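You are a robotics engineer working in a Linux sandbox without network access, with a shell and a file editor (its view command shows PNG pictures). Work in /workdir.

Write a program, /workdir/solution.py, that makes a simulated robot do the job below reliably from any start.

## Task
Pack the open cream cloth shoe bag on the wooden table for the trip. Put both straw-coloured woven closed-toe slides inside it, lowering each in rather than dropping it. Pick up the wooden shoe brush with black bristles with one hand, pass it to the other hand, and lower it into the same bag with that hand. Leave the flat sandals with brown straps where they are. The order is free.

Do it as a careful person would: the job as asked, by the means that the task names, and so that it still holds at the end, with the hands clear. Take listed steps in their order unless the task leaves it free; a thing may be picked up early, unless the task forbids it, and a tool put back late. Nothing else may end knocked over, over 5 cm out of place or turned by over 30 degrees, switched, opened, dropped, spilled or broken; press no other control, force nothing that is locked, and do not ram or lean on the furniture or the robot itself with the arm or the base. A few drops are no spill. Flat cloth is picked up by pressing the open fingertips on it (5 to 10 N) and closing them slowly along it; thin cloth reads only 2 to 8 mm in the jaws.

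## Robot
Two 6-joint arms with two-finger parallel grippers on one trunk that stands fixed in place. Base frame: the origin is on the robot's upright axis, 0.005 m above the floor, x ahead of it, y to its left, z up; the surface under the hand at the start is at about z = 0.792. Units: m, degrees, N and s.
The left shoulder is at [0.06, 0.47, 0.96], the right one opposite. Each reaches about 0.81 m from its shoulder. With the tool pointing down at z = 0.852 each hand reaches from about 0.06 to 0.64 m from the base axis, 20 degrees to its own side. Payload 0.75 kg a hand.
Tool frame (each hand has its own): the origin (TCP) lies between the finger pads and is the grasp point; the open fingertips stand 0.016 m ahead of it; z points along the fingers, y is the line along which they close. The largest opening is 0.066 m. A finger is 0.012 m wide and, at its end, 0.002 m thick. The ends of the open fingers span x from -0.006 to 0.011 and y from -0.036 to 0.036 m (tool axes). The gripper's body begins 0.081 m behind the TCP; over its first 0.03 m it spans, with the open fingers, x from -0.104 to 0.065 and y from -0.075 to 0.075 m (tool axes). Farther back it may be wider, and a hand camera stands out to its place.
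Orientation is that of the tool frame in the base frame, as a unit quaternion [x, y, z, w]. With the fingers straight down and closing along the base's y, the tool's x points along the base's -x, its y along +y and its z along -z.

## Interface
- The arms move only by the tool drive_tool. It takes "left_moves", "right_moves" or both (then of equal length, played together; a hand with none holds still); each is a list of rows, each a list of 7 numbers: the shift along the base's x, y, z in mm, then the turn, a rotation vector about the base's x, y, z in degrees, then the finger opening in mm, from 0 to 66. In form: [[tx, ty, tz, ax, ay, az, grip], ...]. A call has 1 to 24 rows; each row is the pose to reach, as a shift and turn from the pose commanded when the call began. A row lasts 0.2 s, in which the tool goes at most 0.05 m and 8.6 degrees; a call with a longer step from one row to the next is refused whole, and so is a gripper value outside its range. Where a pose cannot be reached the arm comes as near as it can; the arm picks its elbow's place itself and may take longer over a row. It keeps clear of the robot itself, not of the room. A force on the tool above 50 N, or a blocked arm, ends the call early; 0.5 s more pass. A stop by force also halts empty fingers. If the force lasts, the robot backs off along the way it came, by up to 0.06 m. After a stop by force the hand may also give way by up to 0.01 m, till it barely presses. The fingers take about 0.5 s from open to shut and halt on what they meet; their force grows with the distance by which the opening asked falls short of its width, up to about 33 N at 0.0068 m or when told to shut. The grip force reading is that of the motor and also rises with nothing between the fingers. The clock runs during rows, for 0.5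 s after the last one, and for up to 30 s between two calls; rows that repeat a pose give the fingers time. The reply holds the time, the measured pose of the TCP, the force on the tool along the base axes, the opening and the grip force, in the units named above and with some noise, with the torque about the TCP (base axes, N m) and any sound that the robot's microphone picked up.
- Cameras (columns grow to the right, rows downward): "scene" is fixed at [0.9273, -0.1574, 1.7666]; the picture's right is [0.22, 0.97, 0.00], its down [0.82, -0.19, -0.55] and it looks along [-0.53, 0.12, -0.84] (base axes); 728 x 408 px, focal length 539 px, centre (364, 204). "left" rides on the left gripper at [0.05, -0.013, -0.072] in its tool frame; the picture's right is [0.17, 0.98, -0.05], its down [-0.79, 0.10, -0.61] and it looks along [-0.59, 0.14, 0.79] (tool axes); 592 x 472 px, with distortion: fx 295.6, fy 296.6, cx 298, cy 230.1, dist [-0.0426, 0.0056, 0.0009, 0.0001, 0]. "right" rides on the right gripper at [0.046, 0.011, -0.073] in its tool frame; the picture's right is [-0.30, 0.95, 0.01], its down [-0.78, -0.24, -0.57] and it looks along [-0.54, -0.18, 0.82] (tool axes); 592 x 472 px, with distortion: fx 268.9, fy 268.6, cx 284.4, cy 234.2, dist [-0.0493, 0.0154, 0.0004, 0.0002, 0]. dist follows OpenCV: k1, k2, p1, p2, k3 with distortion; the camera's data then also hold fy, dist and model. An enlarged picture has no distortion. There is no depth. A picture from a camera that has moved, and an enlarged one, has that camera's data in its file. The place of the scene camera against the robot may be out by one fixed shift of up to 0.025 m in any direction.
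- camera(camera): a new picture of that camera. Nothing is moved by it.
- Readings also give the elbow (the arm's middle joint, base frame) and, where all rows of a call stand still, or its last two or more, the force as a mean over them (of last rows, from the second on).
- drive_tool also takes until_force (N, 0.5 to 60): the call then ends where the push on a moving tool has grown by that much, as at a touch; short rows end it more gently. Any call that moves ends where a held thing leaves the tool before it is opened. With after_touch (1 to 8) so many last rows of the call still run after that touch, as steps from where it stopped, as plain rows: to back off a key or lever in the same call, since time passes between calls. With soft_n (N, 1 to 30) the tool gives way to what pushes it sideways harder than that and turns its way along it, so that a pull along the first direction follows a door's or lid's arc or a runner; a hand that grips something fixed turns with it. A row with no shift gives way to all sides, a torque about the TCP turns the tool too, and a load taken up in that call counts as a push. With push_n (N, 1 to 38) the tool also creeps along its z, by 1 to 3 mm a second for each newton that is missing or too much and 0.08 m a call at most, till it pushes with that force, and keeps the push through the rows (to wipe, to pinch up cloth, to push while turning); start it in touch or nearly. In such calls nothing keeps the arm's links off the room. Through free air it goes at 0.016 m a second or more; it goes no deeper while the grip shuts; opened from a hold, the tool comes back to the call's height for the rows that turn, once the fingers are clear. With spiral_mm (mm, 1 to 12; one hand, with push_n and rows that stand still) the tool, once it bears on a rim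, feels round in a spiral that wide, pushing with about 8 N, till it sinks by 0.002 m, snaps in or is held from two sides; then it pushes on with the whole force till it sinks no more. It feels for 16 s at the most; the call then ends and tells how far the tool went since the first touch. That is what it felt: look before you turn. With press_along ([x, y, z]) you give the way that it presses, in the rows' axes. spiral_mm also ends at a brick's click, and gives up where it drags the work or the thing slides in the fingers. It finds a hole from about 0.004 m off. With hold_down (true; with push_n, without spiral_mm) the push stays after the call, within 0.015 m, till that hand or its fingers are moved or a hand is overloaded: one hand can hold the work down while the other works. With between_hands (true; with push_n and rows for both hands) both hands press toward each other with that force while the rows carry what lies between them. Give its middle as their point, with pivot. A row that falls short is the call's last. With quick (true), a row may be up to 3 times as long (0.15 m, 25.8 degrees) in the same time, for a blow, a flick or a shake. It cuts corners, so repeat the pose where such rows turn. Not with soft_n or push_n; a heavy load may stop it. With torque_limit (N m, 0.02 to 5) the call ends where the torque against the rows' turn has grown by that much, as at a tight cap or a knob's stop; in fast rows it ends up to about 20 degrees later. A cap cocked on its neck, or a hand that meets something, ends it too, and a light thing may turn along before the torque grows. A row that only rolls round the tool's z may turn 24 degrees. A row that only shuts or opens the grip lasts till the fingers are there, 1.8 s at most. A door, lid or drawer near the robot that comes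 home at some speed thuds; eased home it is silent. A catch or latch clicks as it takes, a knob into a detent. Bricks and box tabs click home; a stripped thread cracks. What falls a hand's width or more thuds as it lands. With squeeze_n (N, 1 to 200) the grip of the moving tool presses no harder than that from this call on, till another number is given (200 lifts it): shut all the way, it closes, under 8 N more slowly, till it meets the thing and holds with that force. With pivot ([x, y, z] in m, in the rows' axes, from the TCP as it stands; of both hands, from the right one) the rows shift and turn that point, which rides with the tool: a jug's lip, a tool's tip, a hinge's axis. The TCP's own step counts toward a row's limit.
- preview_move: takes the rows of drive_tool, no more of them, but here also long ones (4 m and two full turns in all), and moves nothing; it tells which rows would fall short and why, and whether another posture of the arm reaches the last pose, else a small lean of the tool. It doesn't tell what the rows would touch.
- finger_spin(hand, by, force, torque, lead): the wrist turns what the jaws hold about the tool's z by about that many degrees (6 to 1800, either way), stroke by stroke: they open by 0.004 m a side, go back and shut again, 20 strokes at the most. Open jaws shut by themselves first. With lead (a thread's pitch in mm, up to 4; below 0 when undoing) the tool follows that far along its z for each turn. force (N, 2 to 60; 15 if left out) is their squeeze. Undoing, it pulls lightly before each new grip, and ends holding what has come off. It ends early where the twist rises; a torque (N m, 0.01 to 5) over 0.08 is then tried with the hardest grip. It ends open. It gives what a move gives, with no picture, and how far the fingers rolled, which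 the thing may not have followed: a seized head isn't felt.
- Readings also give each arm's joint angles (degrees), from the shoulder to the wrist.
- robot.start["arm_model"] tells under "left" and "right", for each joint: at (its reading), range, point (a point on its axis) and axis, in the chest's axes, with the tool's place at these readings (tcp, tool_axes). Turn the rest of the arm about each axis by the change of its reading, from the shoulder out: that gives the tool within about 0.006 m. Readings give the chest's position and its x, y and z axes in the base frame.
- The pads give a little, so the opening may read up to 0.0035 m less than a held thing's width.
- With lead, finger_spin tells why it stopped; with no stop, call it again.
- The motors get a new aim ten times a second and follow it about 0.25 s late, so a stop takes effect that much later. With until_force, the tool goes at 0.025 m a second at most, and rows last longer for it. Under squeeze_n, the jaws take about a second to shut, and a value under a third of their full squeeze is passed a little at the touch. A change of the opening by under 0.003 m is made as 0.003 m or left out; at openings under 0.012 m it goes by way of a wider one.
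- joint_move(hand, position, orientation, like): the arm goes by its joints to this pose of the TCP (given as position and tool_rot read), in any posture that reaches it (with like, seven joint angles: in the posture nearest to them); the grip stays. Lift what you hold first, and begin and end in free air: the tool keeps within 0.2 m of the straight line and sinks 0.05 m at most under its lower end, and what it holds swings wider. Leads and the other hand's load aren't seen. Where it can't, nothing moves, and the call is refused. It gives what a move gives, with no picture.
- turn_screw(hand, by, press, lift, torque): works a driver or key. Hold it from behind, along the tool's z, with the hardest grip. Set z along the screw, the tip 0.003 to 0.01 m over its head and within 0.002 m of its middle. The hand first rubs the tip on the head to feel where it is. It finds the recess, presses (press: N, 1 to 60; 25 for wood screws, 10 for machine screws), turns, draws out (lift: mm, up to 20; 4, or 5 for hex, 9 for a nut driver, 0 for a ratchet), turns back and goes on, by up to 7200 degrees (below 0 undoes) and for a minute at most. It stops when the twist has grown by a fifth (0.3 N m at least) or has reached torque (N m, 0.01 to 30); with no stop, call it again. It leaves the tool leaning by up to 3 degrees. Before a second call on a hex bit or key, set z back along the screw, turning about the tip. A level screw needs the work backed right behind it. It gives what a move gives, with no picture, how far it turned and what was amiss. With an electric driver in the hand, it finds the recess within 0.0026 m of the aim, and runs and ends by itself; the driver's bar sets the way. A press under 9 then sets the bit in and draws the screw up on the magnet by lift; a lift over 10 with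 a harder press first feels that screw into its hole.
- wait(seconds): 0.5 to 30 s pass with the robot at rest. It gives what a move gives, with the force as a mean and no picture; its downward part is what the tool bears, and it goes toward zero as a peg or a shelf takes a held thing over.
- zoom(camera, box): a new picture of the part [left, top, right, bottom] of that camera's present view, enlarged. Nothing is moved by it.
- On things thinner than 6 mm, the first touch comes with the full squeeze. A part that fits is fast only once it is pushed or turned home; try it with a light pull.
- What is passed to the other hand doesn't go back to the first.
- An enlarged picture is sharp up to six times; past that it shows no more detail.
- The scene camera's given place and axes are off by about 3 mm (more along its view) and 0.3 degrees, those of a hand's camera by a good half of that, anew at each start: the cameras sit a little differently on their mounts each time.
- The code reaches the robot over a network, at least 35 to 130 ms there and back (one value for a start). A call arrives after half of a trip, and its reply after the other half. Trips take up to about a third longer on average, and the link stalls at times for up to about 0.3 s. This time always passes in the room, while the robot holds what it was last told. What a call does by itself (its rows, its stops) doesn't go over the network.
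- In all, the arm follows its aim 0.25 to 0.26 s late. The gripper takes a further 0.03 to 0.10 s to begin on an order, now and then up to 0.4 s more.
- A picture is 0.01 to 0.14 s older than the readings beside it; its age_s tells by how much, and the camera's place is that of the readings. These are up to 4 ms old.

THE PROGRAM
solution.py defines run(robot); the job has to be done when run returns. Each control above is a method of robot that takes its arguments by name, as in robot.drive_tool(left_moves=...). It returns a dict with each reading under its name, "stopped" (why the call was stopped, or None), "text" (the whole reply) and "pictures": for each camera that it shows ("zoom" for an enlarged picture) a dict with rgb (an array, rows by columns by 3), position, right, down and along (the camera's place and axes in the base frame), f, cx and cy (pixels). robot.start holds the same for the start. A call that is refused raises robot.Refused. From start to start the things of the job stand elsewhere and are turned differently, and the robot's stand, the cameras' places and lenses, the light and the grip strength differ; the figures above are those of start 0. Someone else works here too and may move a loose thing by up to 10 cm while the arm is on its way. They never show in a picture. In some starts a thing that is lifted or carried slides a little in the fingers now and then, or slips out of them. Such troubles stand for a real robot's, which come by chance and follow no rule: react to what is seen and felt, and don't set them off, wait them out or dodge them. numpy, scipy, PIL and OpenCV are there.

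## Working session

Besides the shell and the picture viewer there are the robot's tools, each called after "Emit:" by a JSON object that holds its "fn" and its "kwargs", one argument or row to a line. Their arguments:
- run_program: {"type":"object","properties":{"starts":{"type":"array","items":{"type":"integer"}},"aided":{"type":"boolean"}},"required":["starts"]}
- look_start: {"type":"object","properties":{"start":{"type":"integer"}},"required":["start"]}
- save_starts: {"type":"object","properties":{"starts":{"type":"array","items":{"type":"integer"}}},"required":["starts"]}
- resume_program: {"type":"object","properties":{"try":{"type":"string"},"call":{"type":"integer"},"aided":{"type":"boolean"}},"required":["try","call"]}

Start 0 reads:
time_s: 0.0
left_position: [0.2661, 0.1162, 1.0958]
left_tool_rot: [0.001, 1.0, 0.006, -0.003]
left_contact_force: [0.5, -0.2, 0.6]
left_ft_torque: [-0.06, 0.0, 0.02]
left_finger_gap: 0.066
left_grasp_force: 0.1
left_joint angles: [59.8, 11.2, 0.0, 68.7, 0.0, 100.9, 59.7]
left_elbow: [0.119, 0.3691, 1.2429]
right_position: [0.3099, -0.1711, 1.0953]
right_tool_rot: [0.0, 1.0, -0.006, -0.004]
right_contact_force: [0.0, -0.3, 0.7]
right_ft_torque: [0.01, -0.04, -0.02]
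right_finger_gap: 0.066
right_grasp_force: 0.0
right_joint angles: [50.1, 7.1, 0.0, 74.4, 0.0, 99.4, 50.0]
right_elbow: [0.122, -0.3958, 1.25]
chest position: [0.0001, 0.0001, 0.9599]
chest axes: [[1.0, 0.0, 0.0], [0.0, 1.0, 0.0], [0.0, 0.0, 1.0]]
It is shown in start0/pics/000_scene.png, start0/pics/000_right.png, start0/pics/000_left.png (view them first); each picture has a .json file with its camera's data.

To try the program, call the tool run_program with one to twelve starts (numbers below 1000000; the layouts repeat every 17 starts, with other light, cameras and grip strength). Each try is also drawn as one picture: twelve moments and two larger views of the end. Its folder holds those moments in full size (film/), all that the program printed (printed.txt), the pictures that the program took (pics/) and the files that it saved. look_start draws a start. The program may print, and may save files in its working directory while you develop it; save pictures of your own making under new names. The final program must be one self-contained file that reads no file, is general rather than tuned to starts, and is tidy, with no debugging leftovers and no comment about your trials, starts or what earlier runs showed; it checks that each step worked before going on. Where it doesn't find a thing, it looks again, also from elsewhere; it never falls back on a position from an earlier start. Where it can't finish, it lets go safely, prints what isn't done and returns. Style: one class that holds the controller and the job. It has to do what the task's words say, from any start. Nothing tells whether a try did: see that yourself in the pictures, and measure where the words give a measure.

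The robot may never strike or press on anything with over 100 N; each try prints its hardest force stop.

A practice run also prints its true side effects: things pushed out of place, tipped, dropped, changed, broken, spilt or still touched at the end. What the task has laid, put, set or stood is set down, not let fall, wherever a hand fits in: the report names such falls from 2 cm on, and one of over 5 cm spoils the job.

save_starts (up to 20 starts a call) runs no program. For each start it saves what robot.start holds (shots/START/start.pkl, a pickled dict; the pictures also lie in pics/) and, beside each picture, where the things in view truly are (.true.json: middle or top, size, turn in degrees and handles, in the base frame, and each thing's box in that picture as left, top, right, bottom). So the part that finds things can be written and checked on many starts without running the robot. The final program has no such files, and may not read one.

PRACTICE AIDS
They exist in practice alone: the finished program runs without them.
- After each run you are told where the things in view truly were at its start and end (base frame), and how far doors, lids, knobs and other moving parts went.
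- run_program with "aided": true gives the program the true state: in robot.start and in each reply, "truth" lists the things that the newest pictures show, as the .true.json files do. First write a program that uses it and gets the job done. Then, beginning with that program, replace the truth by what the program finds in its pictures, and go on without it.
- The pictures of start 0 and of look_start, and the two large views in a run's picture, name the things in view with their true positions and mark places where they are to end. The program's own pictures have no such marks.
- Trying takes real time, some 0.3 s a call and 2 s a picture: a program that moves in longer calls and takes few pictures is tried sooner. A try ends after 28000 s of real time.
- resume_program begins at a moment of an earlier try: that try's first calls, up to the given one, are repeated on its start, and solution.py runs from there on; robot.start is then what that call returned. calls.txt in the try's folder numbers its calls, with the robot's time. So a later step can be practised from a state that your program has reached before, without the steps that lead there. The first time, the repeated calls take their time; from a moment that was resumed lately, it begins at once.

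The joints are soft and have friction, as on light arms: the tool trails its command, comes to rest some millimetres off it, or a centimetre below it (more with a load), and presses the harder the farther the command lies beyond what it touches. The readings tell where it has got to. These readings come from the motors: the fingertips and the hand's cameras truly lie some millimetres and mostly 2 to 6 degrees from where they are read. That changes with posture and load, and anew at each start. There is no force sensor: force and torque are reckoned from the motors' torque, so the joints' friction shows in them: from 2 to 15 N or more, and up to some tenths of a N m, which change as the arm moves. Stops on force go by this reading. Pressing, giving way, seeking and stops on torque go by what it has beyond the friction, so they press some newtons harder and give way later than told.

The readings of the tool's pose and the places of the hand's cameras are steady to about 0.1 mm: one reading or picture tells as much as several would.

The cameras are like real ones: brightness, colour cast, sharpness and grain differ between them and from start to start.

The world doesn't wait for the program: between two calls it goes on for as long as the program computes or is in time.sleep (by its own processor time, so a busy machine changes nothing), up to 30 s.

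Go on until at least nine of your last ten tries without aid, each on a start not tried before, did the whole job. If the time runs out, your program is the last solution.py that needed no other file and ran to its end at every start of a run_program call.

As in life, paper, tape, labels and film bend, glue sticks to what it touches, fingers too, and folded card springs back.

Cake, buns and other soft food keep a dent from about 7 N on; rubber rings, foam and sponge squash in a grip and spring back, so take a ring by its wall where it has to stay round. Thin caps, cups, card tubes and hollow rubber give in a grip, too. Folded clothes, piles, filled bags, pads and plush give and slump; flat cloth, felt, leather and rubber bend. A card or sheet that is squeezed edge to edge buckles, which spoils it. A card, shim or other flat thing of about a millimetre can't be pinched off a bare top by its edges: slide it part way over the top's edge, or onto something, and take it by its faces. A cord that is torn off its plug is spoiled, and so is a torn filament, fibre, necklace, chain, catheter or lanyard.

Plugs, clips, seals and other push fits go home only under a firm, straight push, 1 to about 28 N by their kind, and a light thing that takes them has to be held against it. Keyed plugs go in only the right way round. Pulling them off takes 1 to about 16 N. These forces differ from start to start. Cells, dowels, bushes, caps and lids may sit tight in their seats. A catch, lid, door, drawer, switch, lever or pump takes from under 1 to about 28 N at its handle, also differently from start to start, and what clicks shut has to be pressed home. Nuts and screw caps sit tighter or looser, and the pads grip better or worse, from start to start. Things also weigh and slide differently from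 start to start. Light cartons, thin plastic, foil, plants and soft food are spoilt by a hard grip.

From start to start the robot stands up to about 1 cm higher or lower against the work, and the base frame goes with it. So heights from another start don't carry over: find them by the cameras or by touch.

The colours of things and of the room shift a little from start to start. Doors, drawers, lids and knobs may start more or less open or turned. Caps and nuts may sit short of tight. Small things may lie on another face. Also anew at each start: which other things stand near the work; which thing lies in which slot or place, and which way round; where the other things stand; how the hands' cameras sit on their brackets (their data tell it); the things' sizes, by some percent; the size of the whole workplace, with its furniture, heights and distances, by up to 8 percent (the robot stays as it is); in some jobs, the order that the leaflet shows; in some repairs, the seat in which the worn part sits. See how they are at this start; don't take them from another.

```bash
cd /workdir; ls -laR . | head -50; cat start0/pics/*.json; nproc; free -g; python3 -V; pip list 2>/dev/null
```

```text
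.:
total 16
drwxr-xr-x  4 agent agent 4096 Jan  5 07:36 .
drwxr-xr-x 22 root  root  4096 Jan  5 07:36 ..
drwxr-xr-x  2 agent agent 4096 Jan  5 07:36 pics
drwxr-xr-x  3 agent agent 4096 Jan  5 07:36 start0

./pics:
total 8
drwxr-xr-x 2 agent agent 4096 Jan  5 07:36 .
drwxr-xr-x 4 agent agent 4096 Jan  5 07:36 ..

./start0:
total 12
drwxr-xr-x 3 agent agent 4096 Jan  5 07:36 .
drwxr-xr-x 4 agent agent 4096 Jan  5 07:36 ..
drwxr-xr-x 2 agent agent 4096 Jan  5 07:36 pics

./start0/pics:
total 1228
drwxr-xr-x 2 agent agent   4096 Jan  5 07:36 .
drwxr-xr-x 3 agent agent   4096 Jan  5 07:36 ..
-rw-r--r-- 1 agent agent    274 Jan  1  1970 000_left.json
-rw-r--r-- 1 agent agent 400667 Jan  1  1970 000_left.png
-rw-r--r-- 1 agent agent    279 Jan  1  1970 000_right.json
-rw-r--r-- 1 agent agent 426750 Jan  1  1970 000_right.png
-rw-r--r-- 1 agent agent    198 Jan  1  1970 000_scene.json
-rw-r--r-- 1 agent agent 404971 Jan  1  1970 000_scene.png
{"position": [0.216, 0.1028, 1.1684], "right": [-0.1657, 0.9838, 0.0676], "down": [0.7922, 0.092, 0.6035], "along": [0.5874, 0.1536, -0.7946], "f": 295.6, "cx": 298.0, "cy": 230.1, "fy": 296.6, "dist": [-0.0426, 0.0056, 0.0009, 0.0001, 0], "model": "radial", "age_s": 0.048}{"position": [0.2653, -0.1597, 1.1694], "right": [0.2976, 0.9544, -0.0216], "down": [0.7892, -0.2332, 0.5681], "along": [0.5372, -0.1861, -0.8227], "f": 268.9, "cx": 284.4, "cy": 234.2, "fy": 268.6, "dist": [-0.0493, 0.0154, 0.0004, 0.0002, 0], "model": "radial", "age_s": 0.036}{"position": [0.9273, -0.1574, 1.7666], "right": [0.2233, 0.9747, 0.0], "down": [0.8172, -0.1872, -0.5451], "along": [-0.5313, 0.1217, -0.8384], "f": 539.4, "cx": 364.0, "cy": 204.0, "age_s": 0.036}2
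               total        used        free      shared  buff/cache   available
Mem:               3           0           3           0           0           3
Swap:              0           0           0
Python 3.13.15
```

View /workdir/start0/pics/000_scene.png

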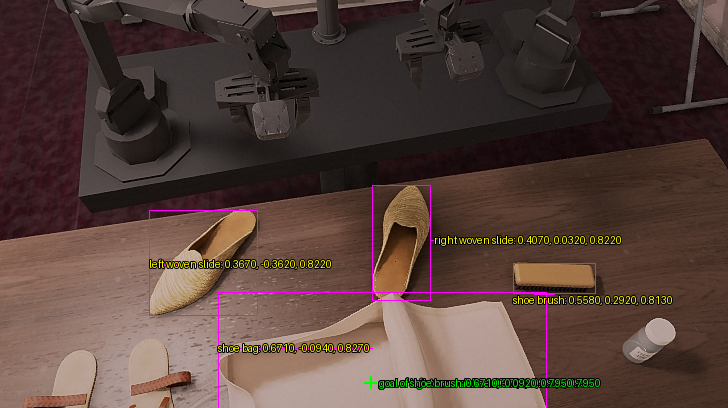

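View /workdir/start0/pics/000_right.png

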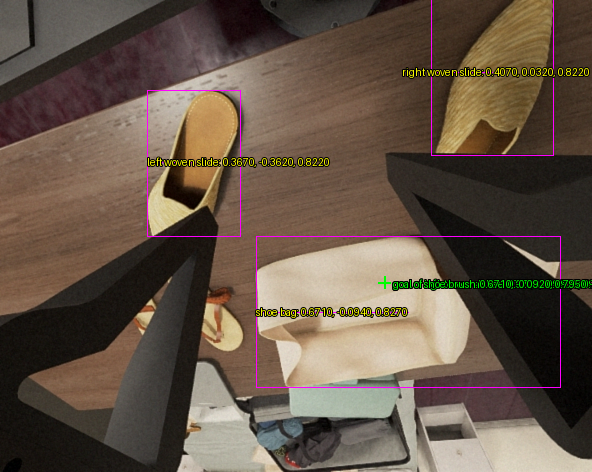

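View /workdir/start0/pics/000_left.png

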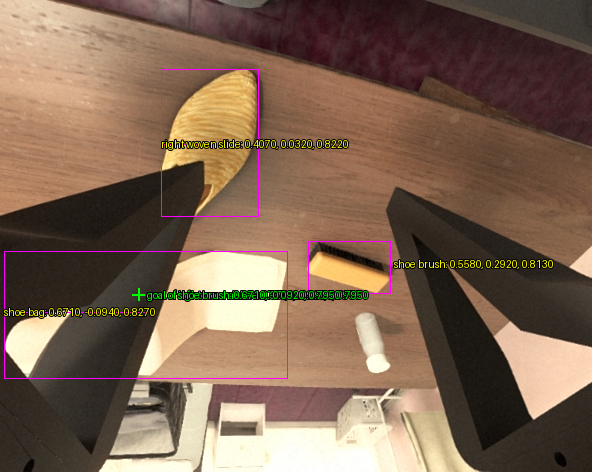

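Emit:
{"fn": "save_starts", "kwargs": {
  "starts": [0,1,2,3,4,5,6,7,8,9,10,11,12,13,14,15,16,17,18,19]
}}

```text
shots/0: start.pkl, pics/000_scene.true.json, pics/000_right.true.json, pics/000_left.true.json
shots/1: start.pkl, pics/000_scene.true.json, pics/000_right.true.json, pics/000_left.true.json
shots/2: start.pkl, pics/000_scene.true.json, pics/000_right.true.json, pics/000_left.true.json
shots/3: start.pkl, pics/000_scene.true.json, pics/000_right.true.json, pics/000_left.true.json
shots/4: start.pkl, pics/000_scene.true.json, pics/000_right.true.json, pics/000_left.true.json
shots/5: start.pkl, pics/000_scene.true.json, pics/000_right.true.json, pics/000_left.true.json
shots/6: start.pkl, pics/000_scene.true.json, pics/000_right.true.json, pics/000_left.true.json
shots/7: start.pkl, pics/000_scene.true.json, pics/000_right.true.json, pics/000_left.true.json
shots/8: start.pkl, pics/000_scene.true.json, pics/000_right.true.json, pics/000_left.true.json
shots/9: start.pkl, pics/000_scene.true.json, pics/000_right.true.json, pics/000_left.true.json
shots/10: start.pkl, pics/000_scene.true.json, pics/000_right.true.json, pics/000_left.true.json
shots/11: start.pkl, pics/000_scene.true.json, pics/000_right.true.json, pics/000_left.true.json
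shots/12: start.pkl, pics/000_scene.true.json, pics/000_right.true.json, pics/000_left.true.json
shots/13: start.pkl, pics/000_scene.true.json, pics/000_right.true.json, pics/000_left.true.json
shots/14: start.pkl, pics/000_scene.true.json, pics/000_right.true.json, pics/000_left.true.json
shots/15: start.pkl, pics/000_scene.true.json, pics/000_right.true.json, pics/000_left.true.json
shots/16: start.pkl, pics/000_scene.true.json, pics/000_right.true.json, pics/000_left.true.json
shots/17: start.pkl, pics/000_scene.true.json, pics/000_right.true.json, pics/000_left.true.json
shots/18: start.pkl, pics/000_scene.true.json, pics/000_right.true.json, pics/000_left.true.json
shots/19: start.pkl, pics/000_scene.true.json, pics/000_right.true.json, pics/000_left.true.json
```

Emit:
{"fn": "look_start", "kwargs": {
  "start": 1
}}

```text
time_s: 0.0
left_position: [0.3705, 0.1951, 1.0325]
left_tool_rot: [0.001, 1.0, 0.004, -0.004]
left_contact_force: [0.7, -0.7, -0.4]
left_ft_torque: [0.0, 0.02, 0.05]
left_finger_gap: 0.066
left_grasp_force: 0.1
left_joint angles: [41.5, 11.3, 0.0, 80.6, 0.0, 88.7, 41.4]
left_elbow: [0.148, 0.3919, 1.242]
right_position: [0.2752, -0.0903, 1.0835]
right_tool_rot: [0.0, 1.0, -0.006, -0.004]
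right_contact_force: [-0.2, 0.7, 0.3]
right_ft_torque: [-0.01, 0.02, 0.02]
right_finger_gap: 0.066
right_grasp_force: 0.0
right_joint angles: [60.4, 16.9, 0.0, 62.8, 0.0, 101.1, 60.3]
right_elbow: [0.1309, -0.3451, 1.2299]
chest position: [0.0001, -0.0001, 0.96]
chest axes: [[1.0, -0.0004, 0.0], [0.0004, 1.0, 0.0], [0.0, 0.0, 1.0]]
pictures: runs/002_start1/pics/000_scene.png, runs/002_start1/pics/000_right.png, runs/002_start1/pics/000_left.png
```

```bash
cd /workdir; python3 -c "
import numpy, scipy, cv2, PIL
print(numpy.__version__, scipy.__version__, cv2.__version__, PIL.__version__)
import pkgutil
print([m.name for m in pkgutil.iter_modules() if 'site-packages' in str(m.module_finder)])
"; which gcc g++ cc; ls -R shots | head -40; df -h .
```

```text
2.3.5 1.16.1 4.12.0 12.3.0
['OpenGL', 'PIL', 'absl', 'etils', 'fsspec', 'glfw', 'importlib_resources', 'mujoco', 'numpy', 'scipy', 'typing_extensions', 'zipp']
shots:
0
1
10
11
12
13
14
15
16
17
18
19
2
3
4
5
6
7
8
9

shots/0:
pics
start.pkl

shots/0/pics:
000_left.json
000_left.png
000_left.true.json
000_right.json
000_right.png
000_right.true.json
000_scene.json
000_scene.png
000_scene.true.json

shots/1:
pics
start.pkl
Filesystem      Size  Used Avail Use% Mounted on
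/dev/vda        252G  1.4G   80G   2% /which: no gcc in (/usr/local/sbin:/usr/local/bin:/usr/sbin:/usr/bin:/sbin:/bin)
which: no g++ in (/usr/local/sbin:/usr/local/bin:/usr/sbin:/usr/bin:/sbin:/bin)
which: no cc in (/usr/local/sbin:/usr/local/bin:/usr/sbin:/usr/bin:/sbin:/bin)
```

```bash
cd /workdir; cat shots/0/pics/000_scene.true.json; echo; cat shots/0/pics/000_right.true.json; echo; python3 -c "
import pickle, pprint
s=pickle.load(open('shots/0/start.pkl','rb'))
for k,v in s.items():
    if k=='pictures':
        for c,p in v.items(): print(c,{a:(b if a!='rgb' else b.shape) for a,b in p.items()})
    else: print(k, ':', v)
"
mkdir -p dev; cat > dev/mont.py <<'E'
import cv2, numpy as np, sys
def mont(ims, cols, scale=1.0, labels=None):
    out=[]
    h=max(i.shape[0] for i in ims); w=max(i.shape[1] for i in ims)
    for k,i in enumerate(ims):
        c=np.zeros((h,w,3),np.uint8); c[:i.shape[0],:i.shape[1]]=i
        if scale!=1: c=cv2.resize(c,None,fx=scale,fy=scale,interpolation=cv2.INTER_AREA)
        if labels: cv2.putText(c,str(labels[k]),(4,16),0,0.55,(0,255,0),2)
        out.append(c)
    while len(out)%cols: out.append(np.zeros_like(out[0]))
    return np.vstack([np.hstack(out[i:i+cols]) for i in range(0,len(out),cols)])
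if __name__=='__main__':
    o,cols,scale=sys.argv[1],int(sys.argv[2]),float(sys.argv[3])
    fs=sys.argv[4:]
    cv2.imwrite(o,mont([cv2.imread(f) for f in fs],cols,scale,[f.replace('pics/','').replace('.png','').replace('runs/','').replace('shots/','')[-30:] for f in fs]))
E
python3 dev/mont.py /tmp/a.jpg 3 0.85 shots/{0..8}/pics/000_scene.png; python3 dev/mont.py /tmp/b.jpg 3 0.85 shots/{9..17}/pics/000_scene.png
```

```text
{"time_s": 0.0, "things": [{"name": "left woven slide", "centre": [0.367, -0.362, 0.822], "size": [0.276, 0.095, 0.06], "yaw": -48.0, "tilt": 0, "foot_top_z": [0.792, 0.851], "box": [149, 210, 257, 315]}, {"name": "shoe bag", "centre": [0.671, -0.094, 0.827], "corners": [[0.761, -0.342, 0.866], [0.787, 0.191, 0.792], [0.576, 0.185, 0.792], [0.554, -0.33, 0.805]], "top_z": 0.911, "box": [218, 292, 546, 408]}, {"name": "right woven slide", "centre": [0.407, 0.032, 0.822], "size": [0.276, 0.095, 0.06], "yaw": 152.0, "tilt": 0, "foot_top_z": [0.792, 0.851], "box": [372, 185, 430, 300]}, {"name": "shoe brush", "centre": [0.558, 0.292, 0.813], "size": [0.148, 0.044, 0.042], "yaw": 75.0, "tilt": 0, "foot_top_z": [0.792, 0.834], "box": [513, 263, 595, 293]}]}
{"time_s": 0.0, "things": [{"name": "left woven slide", "centre": [0.367, -0.362, 0.822], "size": [0.276, 0.095, 0.06], "yaw": -48.0, "tilt": 0, "foot_top_z": [0.792, 0.851], "box": [147, 90, 240, 236]}, {"name": "shoe bag", "centre": [0.671, -0.094, 0.827], "corners": [[0.761, -0.342, 0.866], [0.787, 0.191, 0.792], [0.576, 0.185, 0.792], [0.554, -0.33, 0.805]], "top_z": 0.911, "box": [256, 236, 560, 387]}, {"name": "right woven slide", "centre": [0.407, 0.032, 0.822], "size": [0.276, 0.095, 0.06], "yaw": 152.0, "tilt": 0, "foot_top_z": [0.792, 0.851], "box": [431, -14, 553, 155]}, {"name": "shoe brush",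 "centre": [0.558, 0.292, 0.813], "size": [0.148, 0.044, 0.042], "yaw": 75.0, "tilt": 0, "foot_top_z": [0.792, 0.834]}]}
stopped : None
text : time_s: 0.0
left_position: [0.2661, 0.1162, 1.0958]
left_tool_rot: [0.001, 1.0, 0.006, -0.003]
left_contact_force: [0.5, -0.2, 0.6]
left_ft_torque: [-0.06, 0.0, 0.02]
left_finger_gap: 0.066
left_grasp_force: 0.1
left_joint angles: [59.8, 11.2, 0.0, 68.7, 0.0, 100.9, 59.7]
left_elbow: [0.119, 0.3691, 1.2429]
right_position: [0.3099, -0.1711, 1.0953]
right_tool_rot: [0.0, 1.0, -0.006, -0.004]
right_contact_force: [0.0, -0.3, 0.7]
right_ft_torque: [0.01, -0.04, -0.02]
right_finger_gap: 0.066
right_grasp_force: 0.0
right_joint angles: [50.1, 7.1, 0.0, 74.4, 0.0, 99.4, 50.0]
right_elbow: [0.122, -0.3958, 1.25]
chest position: [0.0001, 0.0001, 0.9599]
chest axes: [[1.0, 0.0, 0.0], [0.0, 1.0, 0.0], [0.0, 0.0, 1.0]]
time_s : 0.0
left_position : [0.2661, 0.1162, 1.0958]
left_tool_rot : [0.001, 1.0, 0.006, -0.003]
left_contact_force : [0.5, -0.2, 0.6]
left_ft_torque : [-0.06, 0.0, 0.02]
left_finger_gap : 0.066
left_grasp_force : 0.1
left_joint angles : [59.8, 11.2, 0.0, 68.7, 0.0, 100.9, 59.7]
left_elbow : [0.119, 0.3691, 1.2429]
right_position : [0.3099, -0.1711, 1.0953]
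right_tool_rot : [0.0, 1.0, -0.006, -0.004]
right_contact_force : [0.0, -0.3, 0.7]
right_ft_torque : [0.01, -0.04, -0.02]
right_finger_gap : 0.066
right_grasp_force : 0.0
right_joint angles : [50.1, 7.1, 0.0, 74.4, 0.0, 99.4, 50.0]
right_elbow : [0.122, -0.3958, 1.25]
chest position : [0.0001, 0.0001, 0.9599]
chest axes : [[1.0, 0.0, 0.0], [0.0, 1.0, 0.0], [0.0, 0.0, 1.0]]
scene {'position': array([ 0.9273, -0.1574,  1.7666]), 'right': array([0.2233, 0.9747, 0.    ]), 'down': array([ 0.8172, -0.1872, -0.5451]), 'along': array([-0.5313,  0.1217, -0.8384]), 'f': 539.4, 'cx': 364.0, 'cy': 204.0, 'age_s': 0.036, 'rgb': (408, 728, 3)}
right {'position': array([ 0.2653, -0.1597,  1.1694]), 'right': array([ 0.2976,  0.9544, -0.0216]), 'down': array([ 0.7892, -0.2332,  0.5681]), 'along': array([ 0.5372, -0.1861, -0.8227]), 'f': 268.9, 'cx': 284.4, 'cy': 234.2, 'fy': 268.6, 'dist': array([-0.0493,  0.0154,  0.0004,  0.0002,  0.    ]), 'model': 'radial', 'age_s': 0.036, 'rgb': (472, 592, 3)}
left {'position': array([0.216 , 0.1028, 1.1684]), 'right': array([-0.1657,  0.9838,  0.0676]), 'down': array([0.7922, 0.092 , 0.6035]), 'along': array([ 0.5874,  0.1536, -0.7946]), 'f': 295.6, 'cx': 298.0, 'cy': 230.1, 'fy': 296.6, 'dist': array([-0.0426,  0.0056,  0.0009,  0.0001,  0.    ]), 'model': 'radial', 'age_s': 0.048, 'rgb': (472, 592, 3)}
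arm_model : {'left': {'at': [59.78, 11.2, 0.0, 68.68, 0.01, 100.89, 59.68], 'range': [[-175.0, 175.0], [-104.0, 70.0], [0.0, 0.0], [2.0, 178.0], [-175.0, 175.0], [-105.0, 126.0], [-175.0, 175.0]], 'point': [[0.06, 0.47, -0.0481], [0.06, 0.47, 0.0], [0.06, 0.47, 0.0], [0.1187, 0.3692, 0.2827], [0.2178, 0.199, 0.3179], [0.2674, 0.114, 0.3354], [0.2667, 0.1152, 0.2307]], 'axis': [[0.0, 0.0, -1.0], [0.8641, 0.5034, 0.0], [0.0, 0.0, 0.0], [0.8641, 0.5034, 0.0], [-0.4955, 0.8506, -0.1757], [0.8641, 0.5034, -0.0001], [0.0069, -0.0116, 0.9999]], 'slides': [False, False, False, False, False, False, False], 'tcp': [0.2661, 0.1163, 0.1357], 'tool_axes': [[-1.0, 0.0009, 0.0061], [0.0009, 0.9999, 0.0116], [-0.0061, 0.0116, -0.9999]]}, 'right': {'at': [50.09, 7.06, 0.0, 74.39, 0.01, 99.42, 50.01], 'range': [[-175.0, 175.0], [-104.0, 70.0], [0.0, 0.0], [2.0, 178.0], [-175.0, 175.0], [-105.0, 126.0], [-175.0, 175.0]], 'point': [[0.06, -0.47, -0.048], [0.06, -0.47, 0.0], [0.06, -0.47, 0.0], [0.1216, -0.3964, 0.2904], [0.2484, -0.2447, 0.3202], [0.3119, -0.1688, 0.335], [0.3108, -0.17, 0.2303]], 'axis': [[0.0, 0.0, 1.0], [-0.7671, 0.6415, 0.0], [0.0, 0.0, 0.0], [-0.7671, 0.6415, 0.0], [0.6344, 0.7586, 0.1488], [-0.7671, 0.6415, 0.0002], [-0.0099, -0.0115, -0.9999]], 'slides': [False, False, False, False, False, False, False], 'tcp': [0.31, -0.1711, 0.1353], 'tool_axes': [[-1.0, -0.0007, 0.0091], [-0.0008, 0.9999, -0.0115], [-0.0091, -0.0115, -0.9999]]}}
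```

View /tmp/a.jpg

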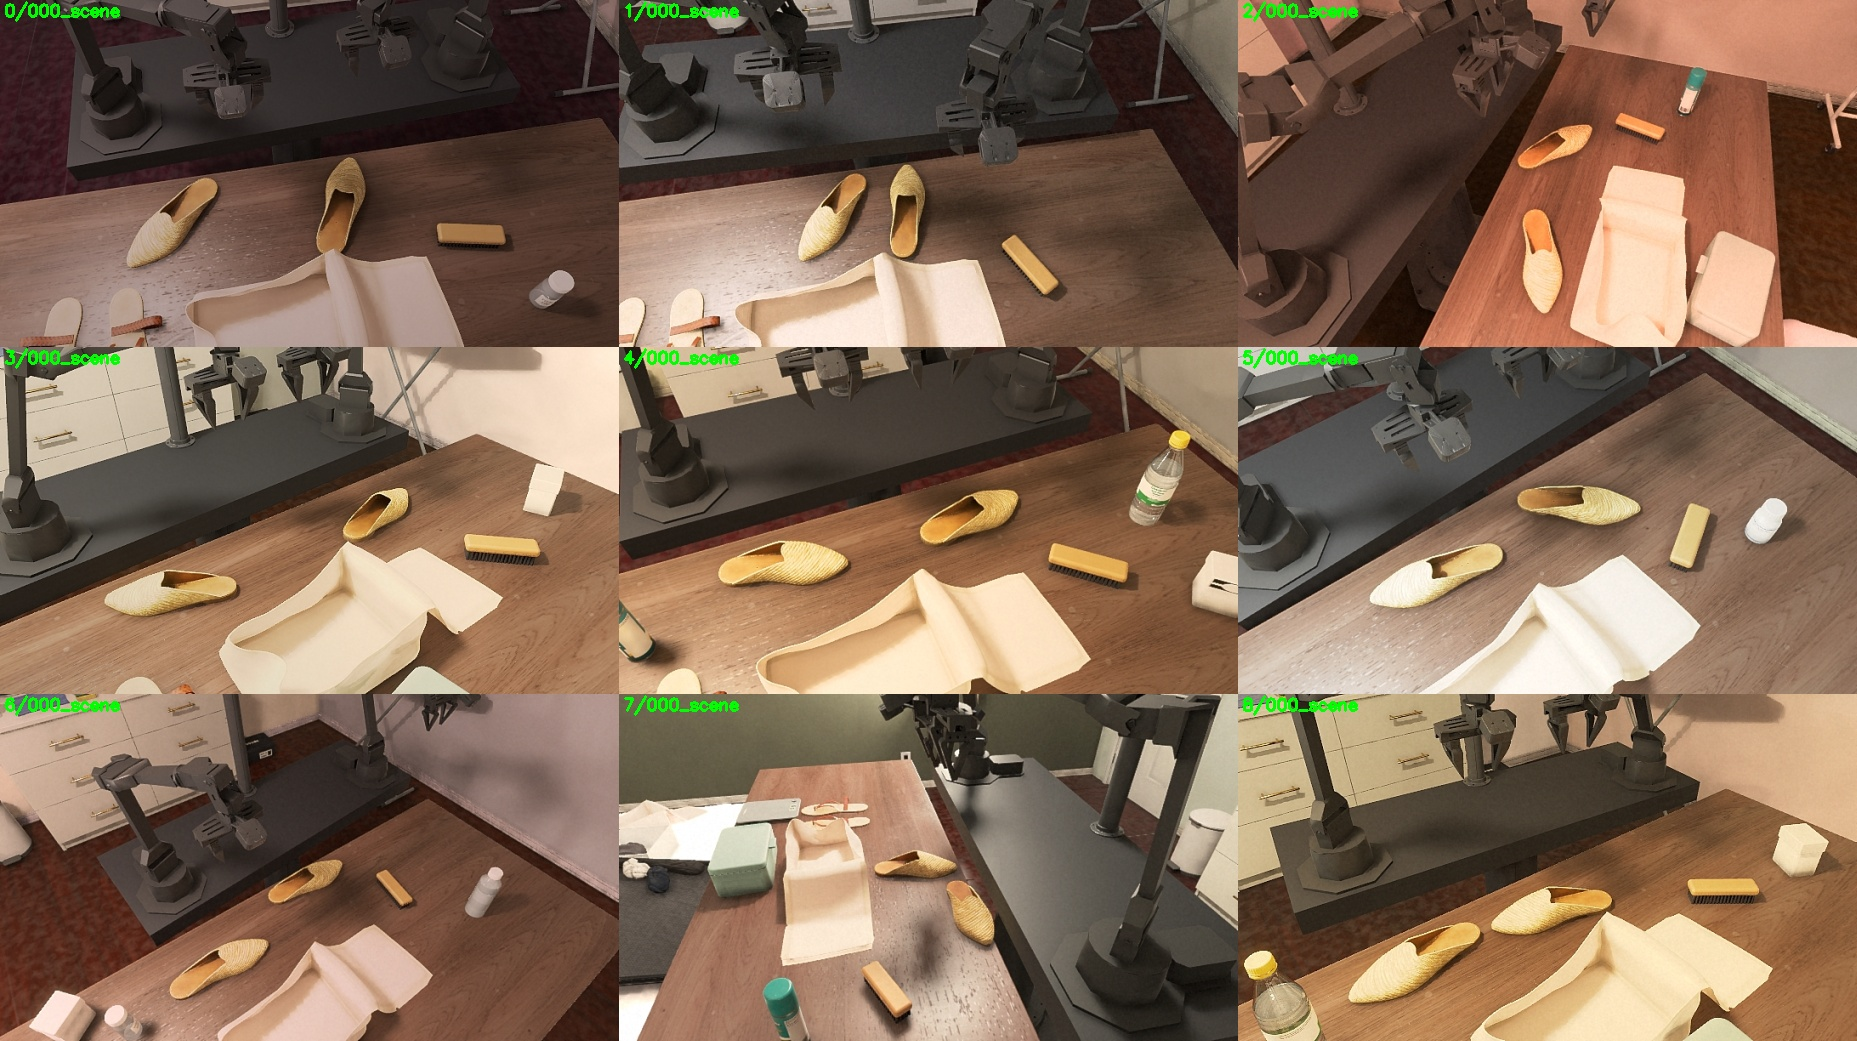

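View /tmp/b.jpg

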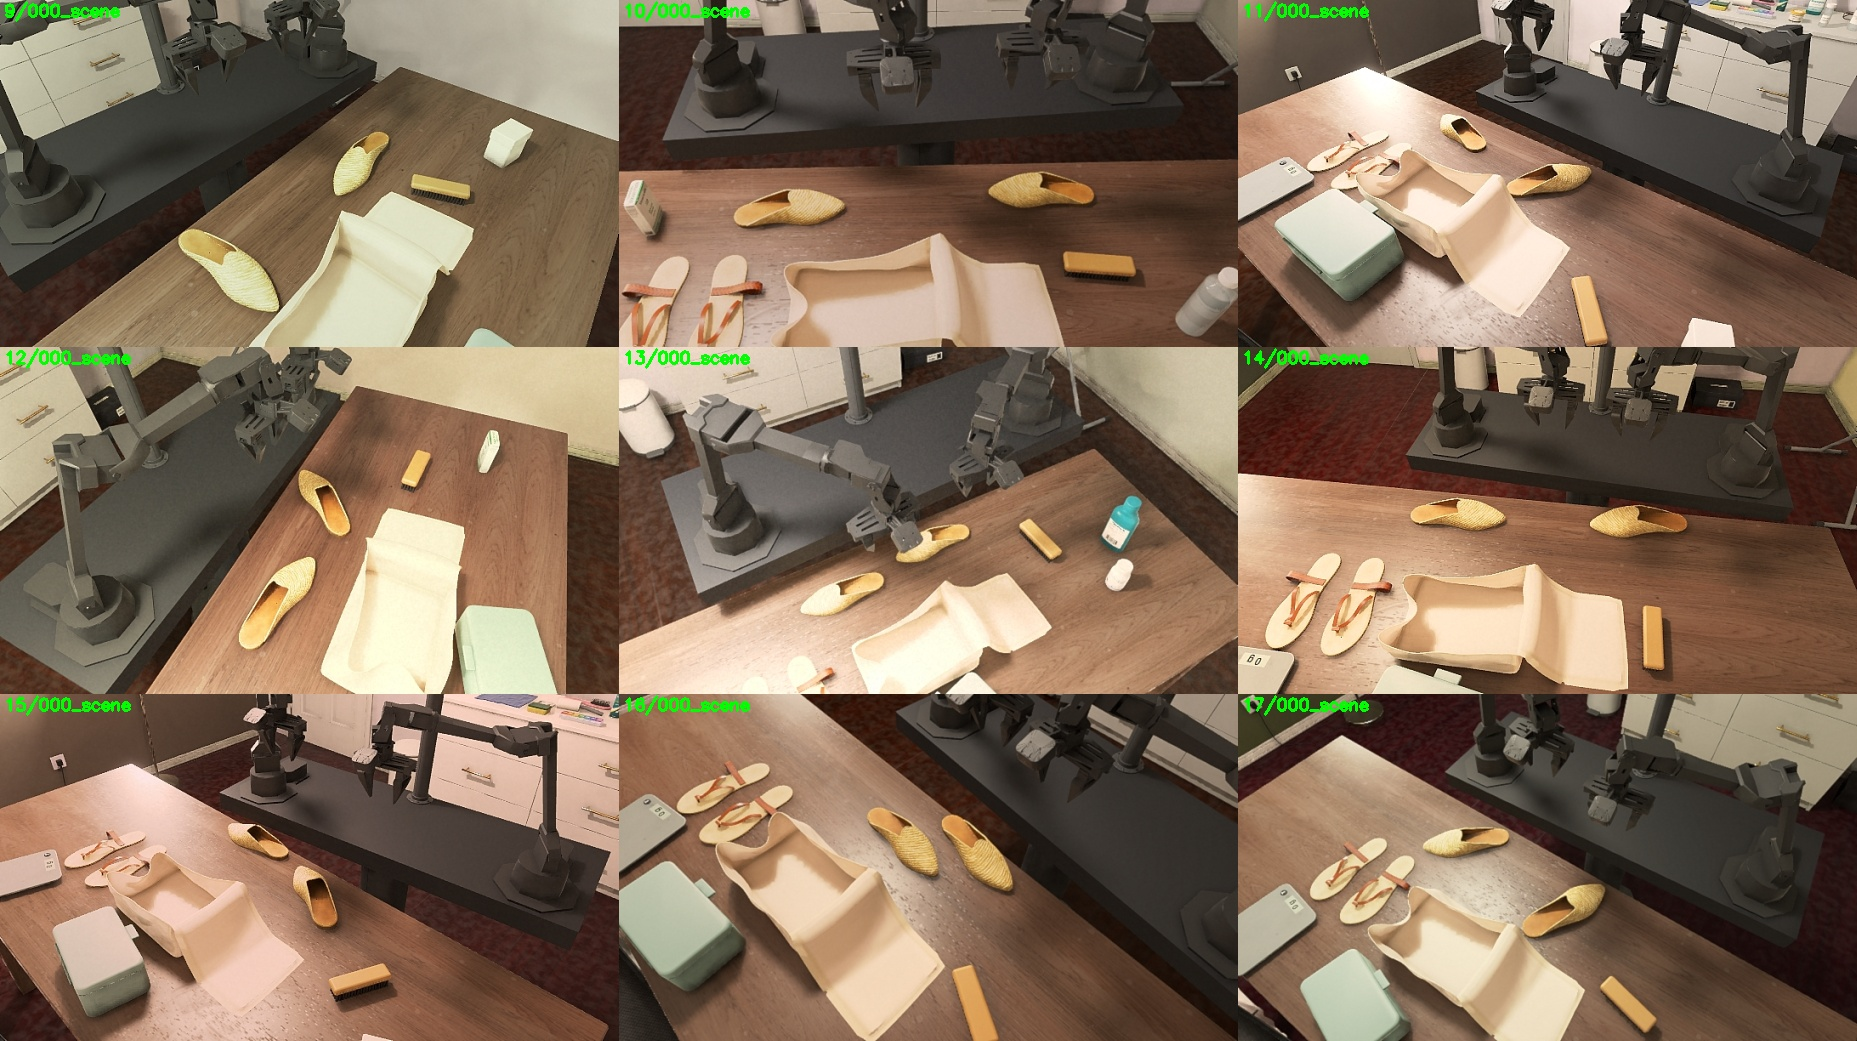

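```bash
cd /workdir; cat > dev/truth.py <<'E'
import json,glob,pickle
def truth(s):
    T={}
    for f in glob.glob(f'/workdir/shots/{s}/pics/*.true.json'):
        for t in json.load(open(f))['things']: T[t['name']]=t
    return T
if __name__=='__main__':
  for s in range(20):
    T=truth(s); st=pickle.load(open(f'shots/{s}/start.pkl','rb'))
    print(s, st['left_position'], st['right_position'], 'cam', st['pictures']['scene']['position'], st['pictures']['scene']['f'])
    for n in ['left woven slide','right woven slide','shoe brush']:
        t=T.get(n)
        if t: print('   ',n[:6],t['centre'],t['size'],t['yaw'],t['foot_top_z'][0], end='')
    t=T['shoe bag']; print('\n    bag',t['centre'],[c[:2] for c in t['corners']],t['top_z'])
E
python3 dev/truth.py; python3 dev/mont.py /tmp/a.jpg 4 0.75 shots/{1..6}/pics/000_{left,right}.png
```

```text
0 [0.2661, 0.1162, 1.0958] [0.3099, -0.1711, 1.0953] cam [ 0.9273 -0.1574  1.7666] 539.4
    left w [0.367, -0.362, 0.822] [0.276, 0.095, 0.06] -48.0 0.792    right  [0.407, 0.032, 0.822] [0.276, 0.095, 0.06] 152.0 0.792    shoe b [0.558, 0.292, 0.813] [0.148, 0.044, 0.042] 75.0 0.792
    bag [0.671, -0.094, 0.827] [[0.761, -0.342], [0.787, 0.191], [0.576, 0.185], [0.554, -0.33]] 0.911
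1 [0.3705, 0.1951, 1.0325] [0.2752, -0.0903, 1.0835] cam [0.7883 0.0368 1.6038] 483.7
    left w [0.316, -0.109, 0.77] [0.243, 0.081, 0.063] -33.0 0.739    right  [0.32, 0.059, 0.77] [0.243, 0.081, 0.063] 170.0 0.739    shoe b [0.497, 0.3, 0.758] [0.135, 0.041, 0.039] -152.0 0.739
    bag [0.569, -0.05, 0.771] [[0.671, -0.271], [0.656, 0.218], [0.464, 0.199], [0.48, -0.274]] 0.847
2 [0.3891, 0.2658, 1.0704] [0.2833, -0.0634, 1.071] cam [ 0.5978 -0.5316  1.5338] 445.3
    left w [0.428, -0.164, 0.747] [0.256, 0.087, 0.055] -60.0 0.719    right  [0.335, 0.173, 0.747] [0.256, 0.087, 0.055] 57.0 0.719    shoe b [0.534, 0.323, 0.739] [0.141, 0.042, 0.04] -7.0 0.719
    bag [0.622, -0.063, 0.751] [[0.735, -0.272], [0.691, 0.203], [0.504, 0.173], [0.548, -0.286]] 0.825
3 [0.2612, 0.1262, 1.0986] [0.2764, -0.089, 1.0984] cam [ 1.0614 -0.507   1.4939] 560.5
    left w [0.353, -0.303, 0.828] [0.261, 0.087, 0.067] -118.0 0.794    right  [0.415, 0.229, 0.828] [0.261, 0.087, 0.067] 101.0 0.794    shoe b [0.693, 0.325, 0.816] [0.155, 0.046, 0.044] 43.0 0.794
    bag [0.658, -0.066, 0.83] [[0.75, -0.315], [0.774, 0.22], [0.562, 0.214], [0.541, -0.303]] 0.914
4 [0.2765, 0.0907, 1.1113] [0.2651, -0.118, 1.1111] cam [ 1.0337 -0.262   1.6123] 560.5
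    left w [0.361, -0.293, 0.836] [0.261, 0.097, 0.064] 75.0 0.805    right  [0.386, 0.129, 0.836] [0.261, 0.097, 0.064] 97.0 0.805    shoe b [0.61, 0.278, 0.827] [0.154, 0.046, 0.044] -133.0 0.805
    bag [0.67, -0.12, 0.841] [[0.772, -0.368], [0.777, 0.174], [0.562, 0.16], [0.561, -0.364]] 0.926
5 [0.2791, 0.0809, 1.1207] [0.3145, -0.1639, 1.1216] cam [ 0.8334 -0.3802  1.7071] 545.0
    left w [0.341, -0.243, 0.844] [0.289, 0.092, 0.061] -106.0 0.814    right  [0.397, 0.11, 0.844] [0.289, 0.092, 0.061] 43.0 0.814    shoe b [0.627, 0.229, 0.837] [0.161, 0.048, 0.046] -66.0 0.814
    bag [0.647, -0.193, 0.85] [[0.736, -0.449], [0.772, 0.098], [0.555, 0.096], [0.523, -0.433]] 0.936
6 [0.3005, 0.4699, 1.1571] [0.3466, -0.3646, 1.1508] cam [ 0.8811 -0.625   1.749 ] 426.2
    left w [0.388, -0.499, 0.844] [0.284, 0.093, 0.06] 82.0 0.814    right  [0.319, -0.122, 0.844] [0.284, 0.093, 0.06] 81.0 0.814    shoe b [0.533, 0.053, 0.834] [0.14, 0.042, 0.04] 166.0 0.814
    bag [0.659, -0.367, 0.85] [[0.744, -0.62], [0.787, -0.083], [0.573, -0.081], [0.534, -0.602]] 0.934
7 [0.2972, 0.194, 1.1285] [0.2867, -0.0442, 1.0608] cam [0.4465 0.8439 1.3723] 448.1
    left w [0.33, -0.062, 0.75] [0.24, 0.087, 0.062] 173.0 0.719    right  [0.229, 0.146, 0.75] [0.24, 0.087, 0.062] 94.0 0.719    shoe b [0.454, 0.355, 0.738] [0.134, 0.04, 0.038] -63.0 0.719
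    bag [0.578, -0.029, 0.752] [[0.677, -0.25], [0.668, 0.237], [0.476, 0.221], [0.487, -0.251]] 0.828
8 [0.2883, 0.0398, 1.1113] [0.295, -0.1972, 1.1127] cam [ 1.117  -0.5438  1.4924] 560.5
    left w [0.431, -0.422, 0.837] [0.276, 0.098, 0.062] -78.0 0.805    right  [0.44, -0.124, 0.837] [0.276, 0.098, 0.062] -103.0 0.805    shoe b [0.597, 0.23, 0.827] [0.151, 0.045, 0.043] 59.0 0.805
    bag [0.724, -0.156, 0.841] [[0.853, -0.393], [0.799, 0.15], [0.586, 0.113], [0.641, -0.411]] 0.927
9 [0.2666, 0.1143, 1.0918] [0.2605, -0.1283, 1.0928] cam [ 0.8757 -0.5108  1.5075] 460.2
    left w [0.45, -0.285, 0.821] [0.287, 0.086, 0.062] 5.0 0.789    right  [0.444, 0.172, 0.821] [0.287, 0.086, 0.062] -79.0 0.789    shoe b [0.657, 0.212, 0.809] [0.139, 0.042, 0.04] 26.0 0.789
    bag [0.695, -0.122, 0.825] [[0.818, -0.354], [0.773, 0.173], [0.565, 0.141], [0.612, -0.37]] 0.908
10 [0.317, 0.1572, 1.0288] [0.3423, -0.0911, 1.0283] cam [ 1.0005 -0.0876  1.5677] 560.5
    left w [0.33, -0.329, 0.763] [0.233, 0.085, 0.055] 93.0 0.735    right  [0.336, 0.225, 0.763] [0.233, 0.085, 0.055] -99.0 0.735    shoe b [0.542, 0.28, 0.754] [0.132, 0.04, 0.038] 79.0 0.735
    bag [0.596, -0.085, 0.768] [[0.674, -0.315], [0.71, 0.172], [0.516, 0.173], [0.483, -0.299]] 0.844
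11 [0.2762, 0.0896, 1.112] [0.2837, -0.2134, 1.1502] cam [1.0299 0.4459 1.5297] 431.0
    left w [0.394, -0.445, 0.838] [0.262, 0.095, 0.061] -102.0 0.807    right  [0.402, -0.045, 0.838] [0.262, 0.095, 0.061] 147.0 0.807    shoe b [0.682, 0.268, 0.828] [0.145, 0.043, 0.041] 47.0 0.807
    bag [0.678, -0.135, 0.843] [[0.79, -0.375], [0.771, 0.16], [0.56, 0.136], [0.581, -0.38]] 0.927
12 [0.2646, 0.1196, 1.1029] [0.2781, -0.0813, 1.1027] cam [ 0.6349 -0.6117  1.6278] 448.1
    left w [0.378, -0.248, 0.832] [0.281, 0.089, 0.066] 84.0 0.798    right  [0.337, 0.09, 0.832] [0.281, 0.089, 0.066] 140.0 0.798    shoe b [0.549, 0.322, 0.821] [0.158, 0.047, 0.045] 89.0 0.798
    bag [0.637, -0.119, 0.834] [[0.749, -0.361], [0.731, 0.177], [0.519, 0.154], [0.54, -0.366]] 0.918
13 [0.3471, 0.0731, 0.9941] [0.3733, -0.1884, 0.9965] cam [ 0.9429 -0.4058  1.8372] 560.5
    left w [0.286, -0.295, 0.734] [0.23, 0.077, 0.056] -94.0 0.706    right  [0.263, -0.006, 0.734] [0.23, 0.077, 0.056] -95.0 0.706    shoe b [0.417, 0.255, 0.726] [0.139, 0.042, 0.04] 3.0 0.706
    bag [0.532, -0.128, 0.738] [[0.614, -0.348], [0.636, 0.124], [0.449, 0.121], [0.428, -0.337]] 0.811
14 [0.2714, 0.104, 1.1036] [0.2724, -0.1, 1.1022] cam [1.0267 0.0436 1.6596] 440.8
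    left w [0.373, -0.353, 0.83] [0.279, 0.098, 0.059] 99.0 0.8    right  [0.297, 0.167, 0.83] [0.279, 0.098, 0.059] -79.0 0.8    shoe b [0.643, 0.212, 0.821] [0.144, 0.043, 0.041] 3.0 0.8
    bag [0.676, -0.126, 0.835] [[0.796, -0.359], [0.758, 0.169], [0.55, 0.139], [0.589, -0.373]] 0.918
15 [0.2732, 0.099, 1.0884] [0.2869, -0.2087, 1.1249] cam [1.2227 0.5652 1.647 ] 560.5
    left w [0.297, -0.325, 0.82] [0.264, 0.089, 0.066] -94.0 0.787    right  [0.403, -0.014, 0.82] [0.264, 0.089, 0.066] -127.0 0.787    shoe b [0.596, 0.25, 0.807] [0.137, 0.041, 0.039] 146.0 0.787
    bag [0.677, -0.18, 0.822] [[0.75, -0.429], [0.81, 0.091], [0.603, 0.1], [0.548, -0.403]] 0.903
16 [0.2796, 0.0795, 1.1043] [0.2699, -0.1072, 1.1046] cam [0.7948 0.3729 1.6484] 482.2
    left w [0.453, -0.184, 0.833] [0.266, 0.089, 0.066] 93.0 0.8    right  [0.333, -0.043, 0.833] [0.266, 0.089, 0.066] 84.0 0.8    shoe b [0.592, 0.24, 0.822] [0.154, 0.046, 0.044] 67.0 0.8
    bag [0.709, -0.13, 0.836] [[0.832, -0.365], [0.789, 0.169], [0.579, 0.136], [0.624, -0.38]] 0.92
17 [0.2817, 0.0716, 1.095] [0.2575, -0.1337, 1.14] cam [0.8349 0.2503 1.7678] 437.0
    left w [0.367, -0.362, 0.822] [0.276, 0.095, 0.06] -48.0 0.792    right  [0.407, 0.032, 0.822] [0.276, 0.095, 0.06] 152.0 0.792    shoe b [0.558, 0.292, 0.813] [0.148, 0.044, 0.042] 75.0 0.792
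    bag [0.671, -0.094, 0.827] [[0.761, -0.342], [0.787, 0.191], [0.576, 0.185], [0.554, -0.33]] 0.911
18 [0.3226, 0.1469, 1.0322] [0.3275, -0.1336, 1.032] cam [0.814  0.2183 1.5656] 436.5
    left w [0.316, -0.108, 0.77] [0.243, 0.081, 0.063] -33.0 0.739    right  [0.32, 0.059, 0.77] [0.243, 0.081, 0.063] 170.0 0.739    shoe b [0.497, 0.3, 0.758] [0.135, 0.041, 0.039] -152.0 0.739
    bag [0.569, -0.05, 0.771] [[0.671, -0.271], [0.656, 0.218], [0.464, 0.199], [0.48, -0.274]] 0.847
19 [0.3111, 0.1706, 1.1036] [0.3393, -0.0998, 1.009] cam [0.7503 0.5234 1.4962] 428.1
    left w [0.428, -0.164, 0.747] [0.256, 0.087, 0.055] -60.0 0.719    right  [0.335, 0.173, 0.747] [0.256, 0.087, 0.055] 57.0 0.719    shoe b [0.534, 0.323, 0.739] [0.141, 0.042, 0.04] -7.0 0.719
    bag [0.622, -0.063, 0.751] [[0.735, -0.272], [0.691, 0.203], [0.504, 0.173], [0.548, -0.286]] 0.825
```

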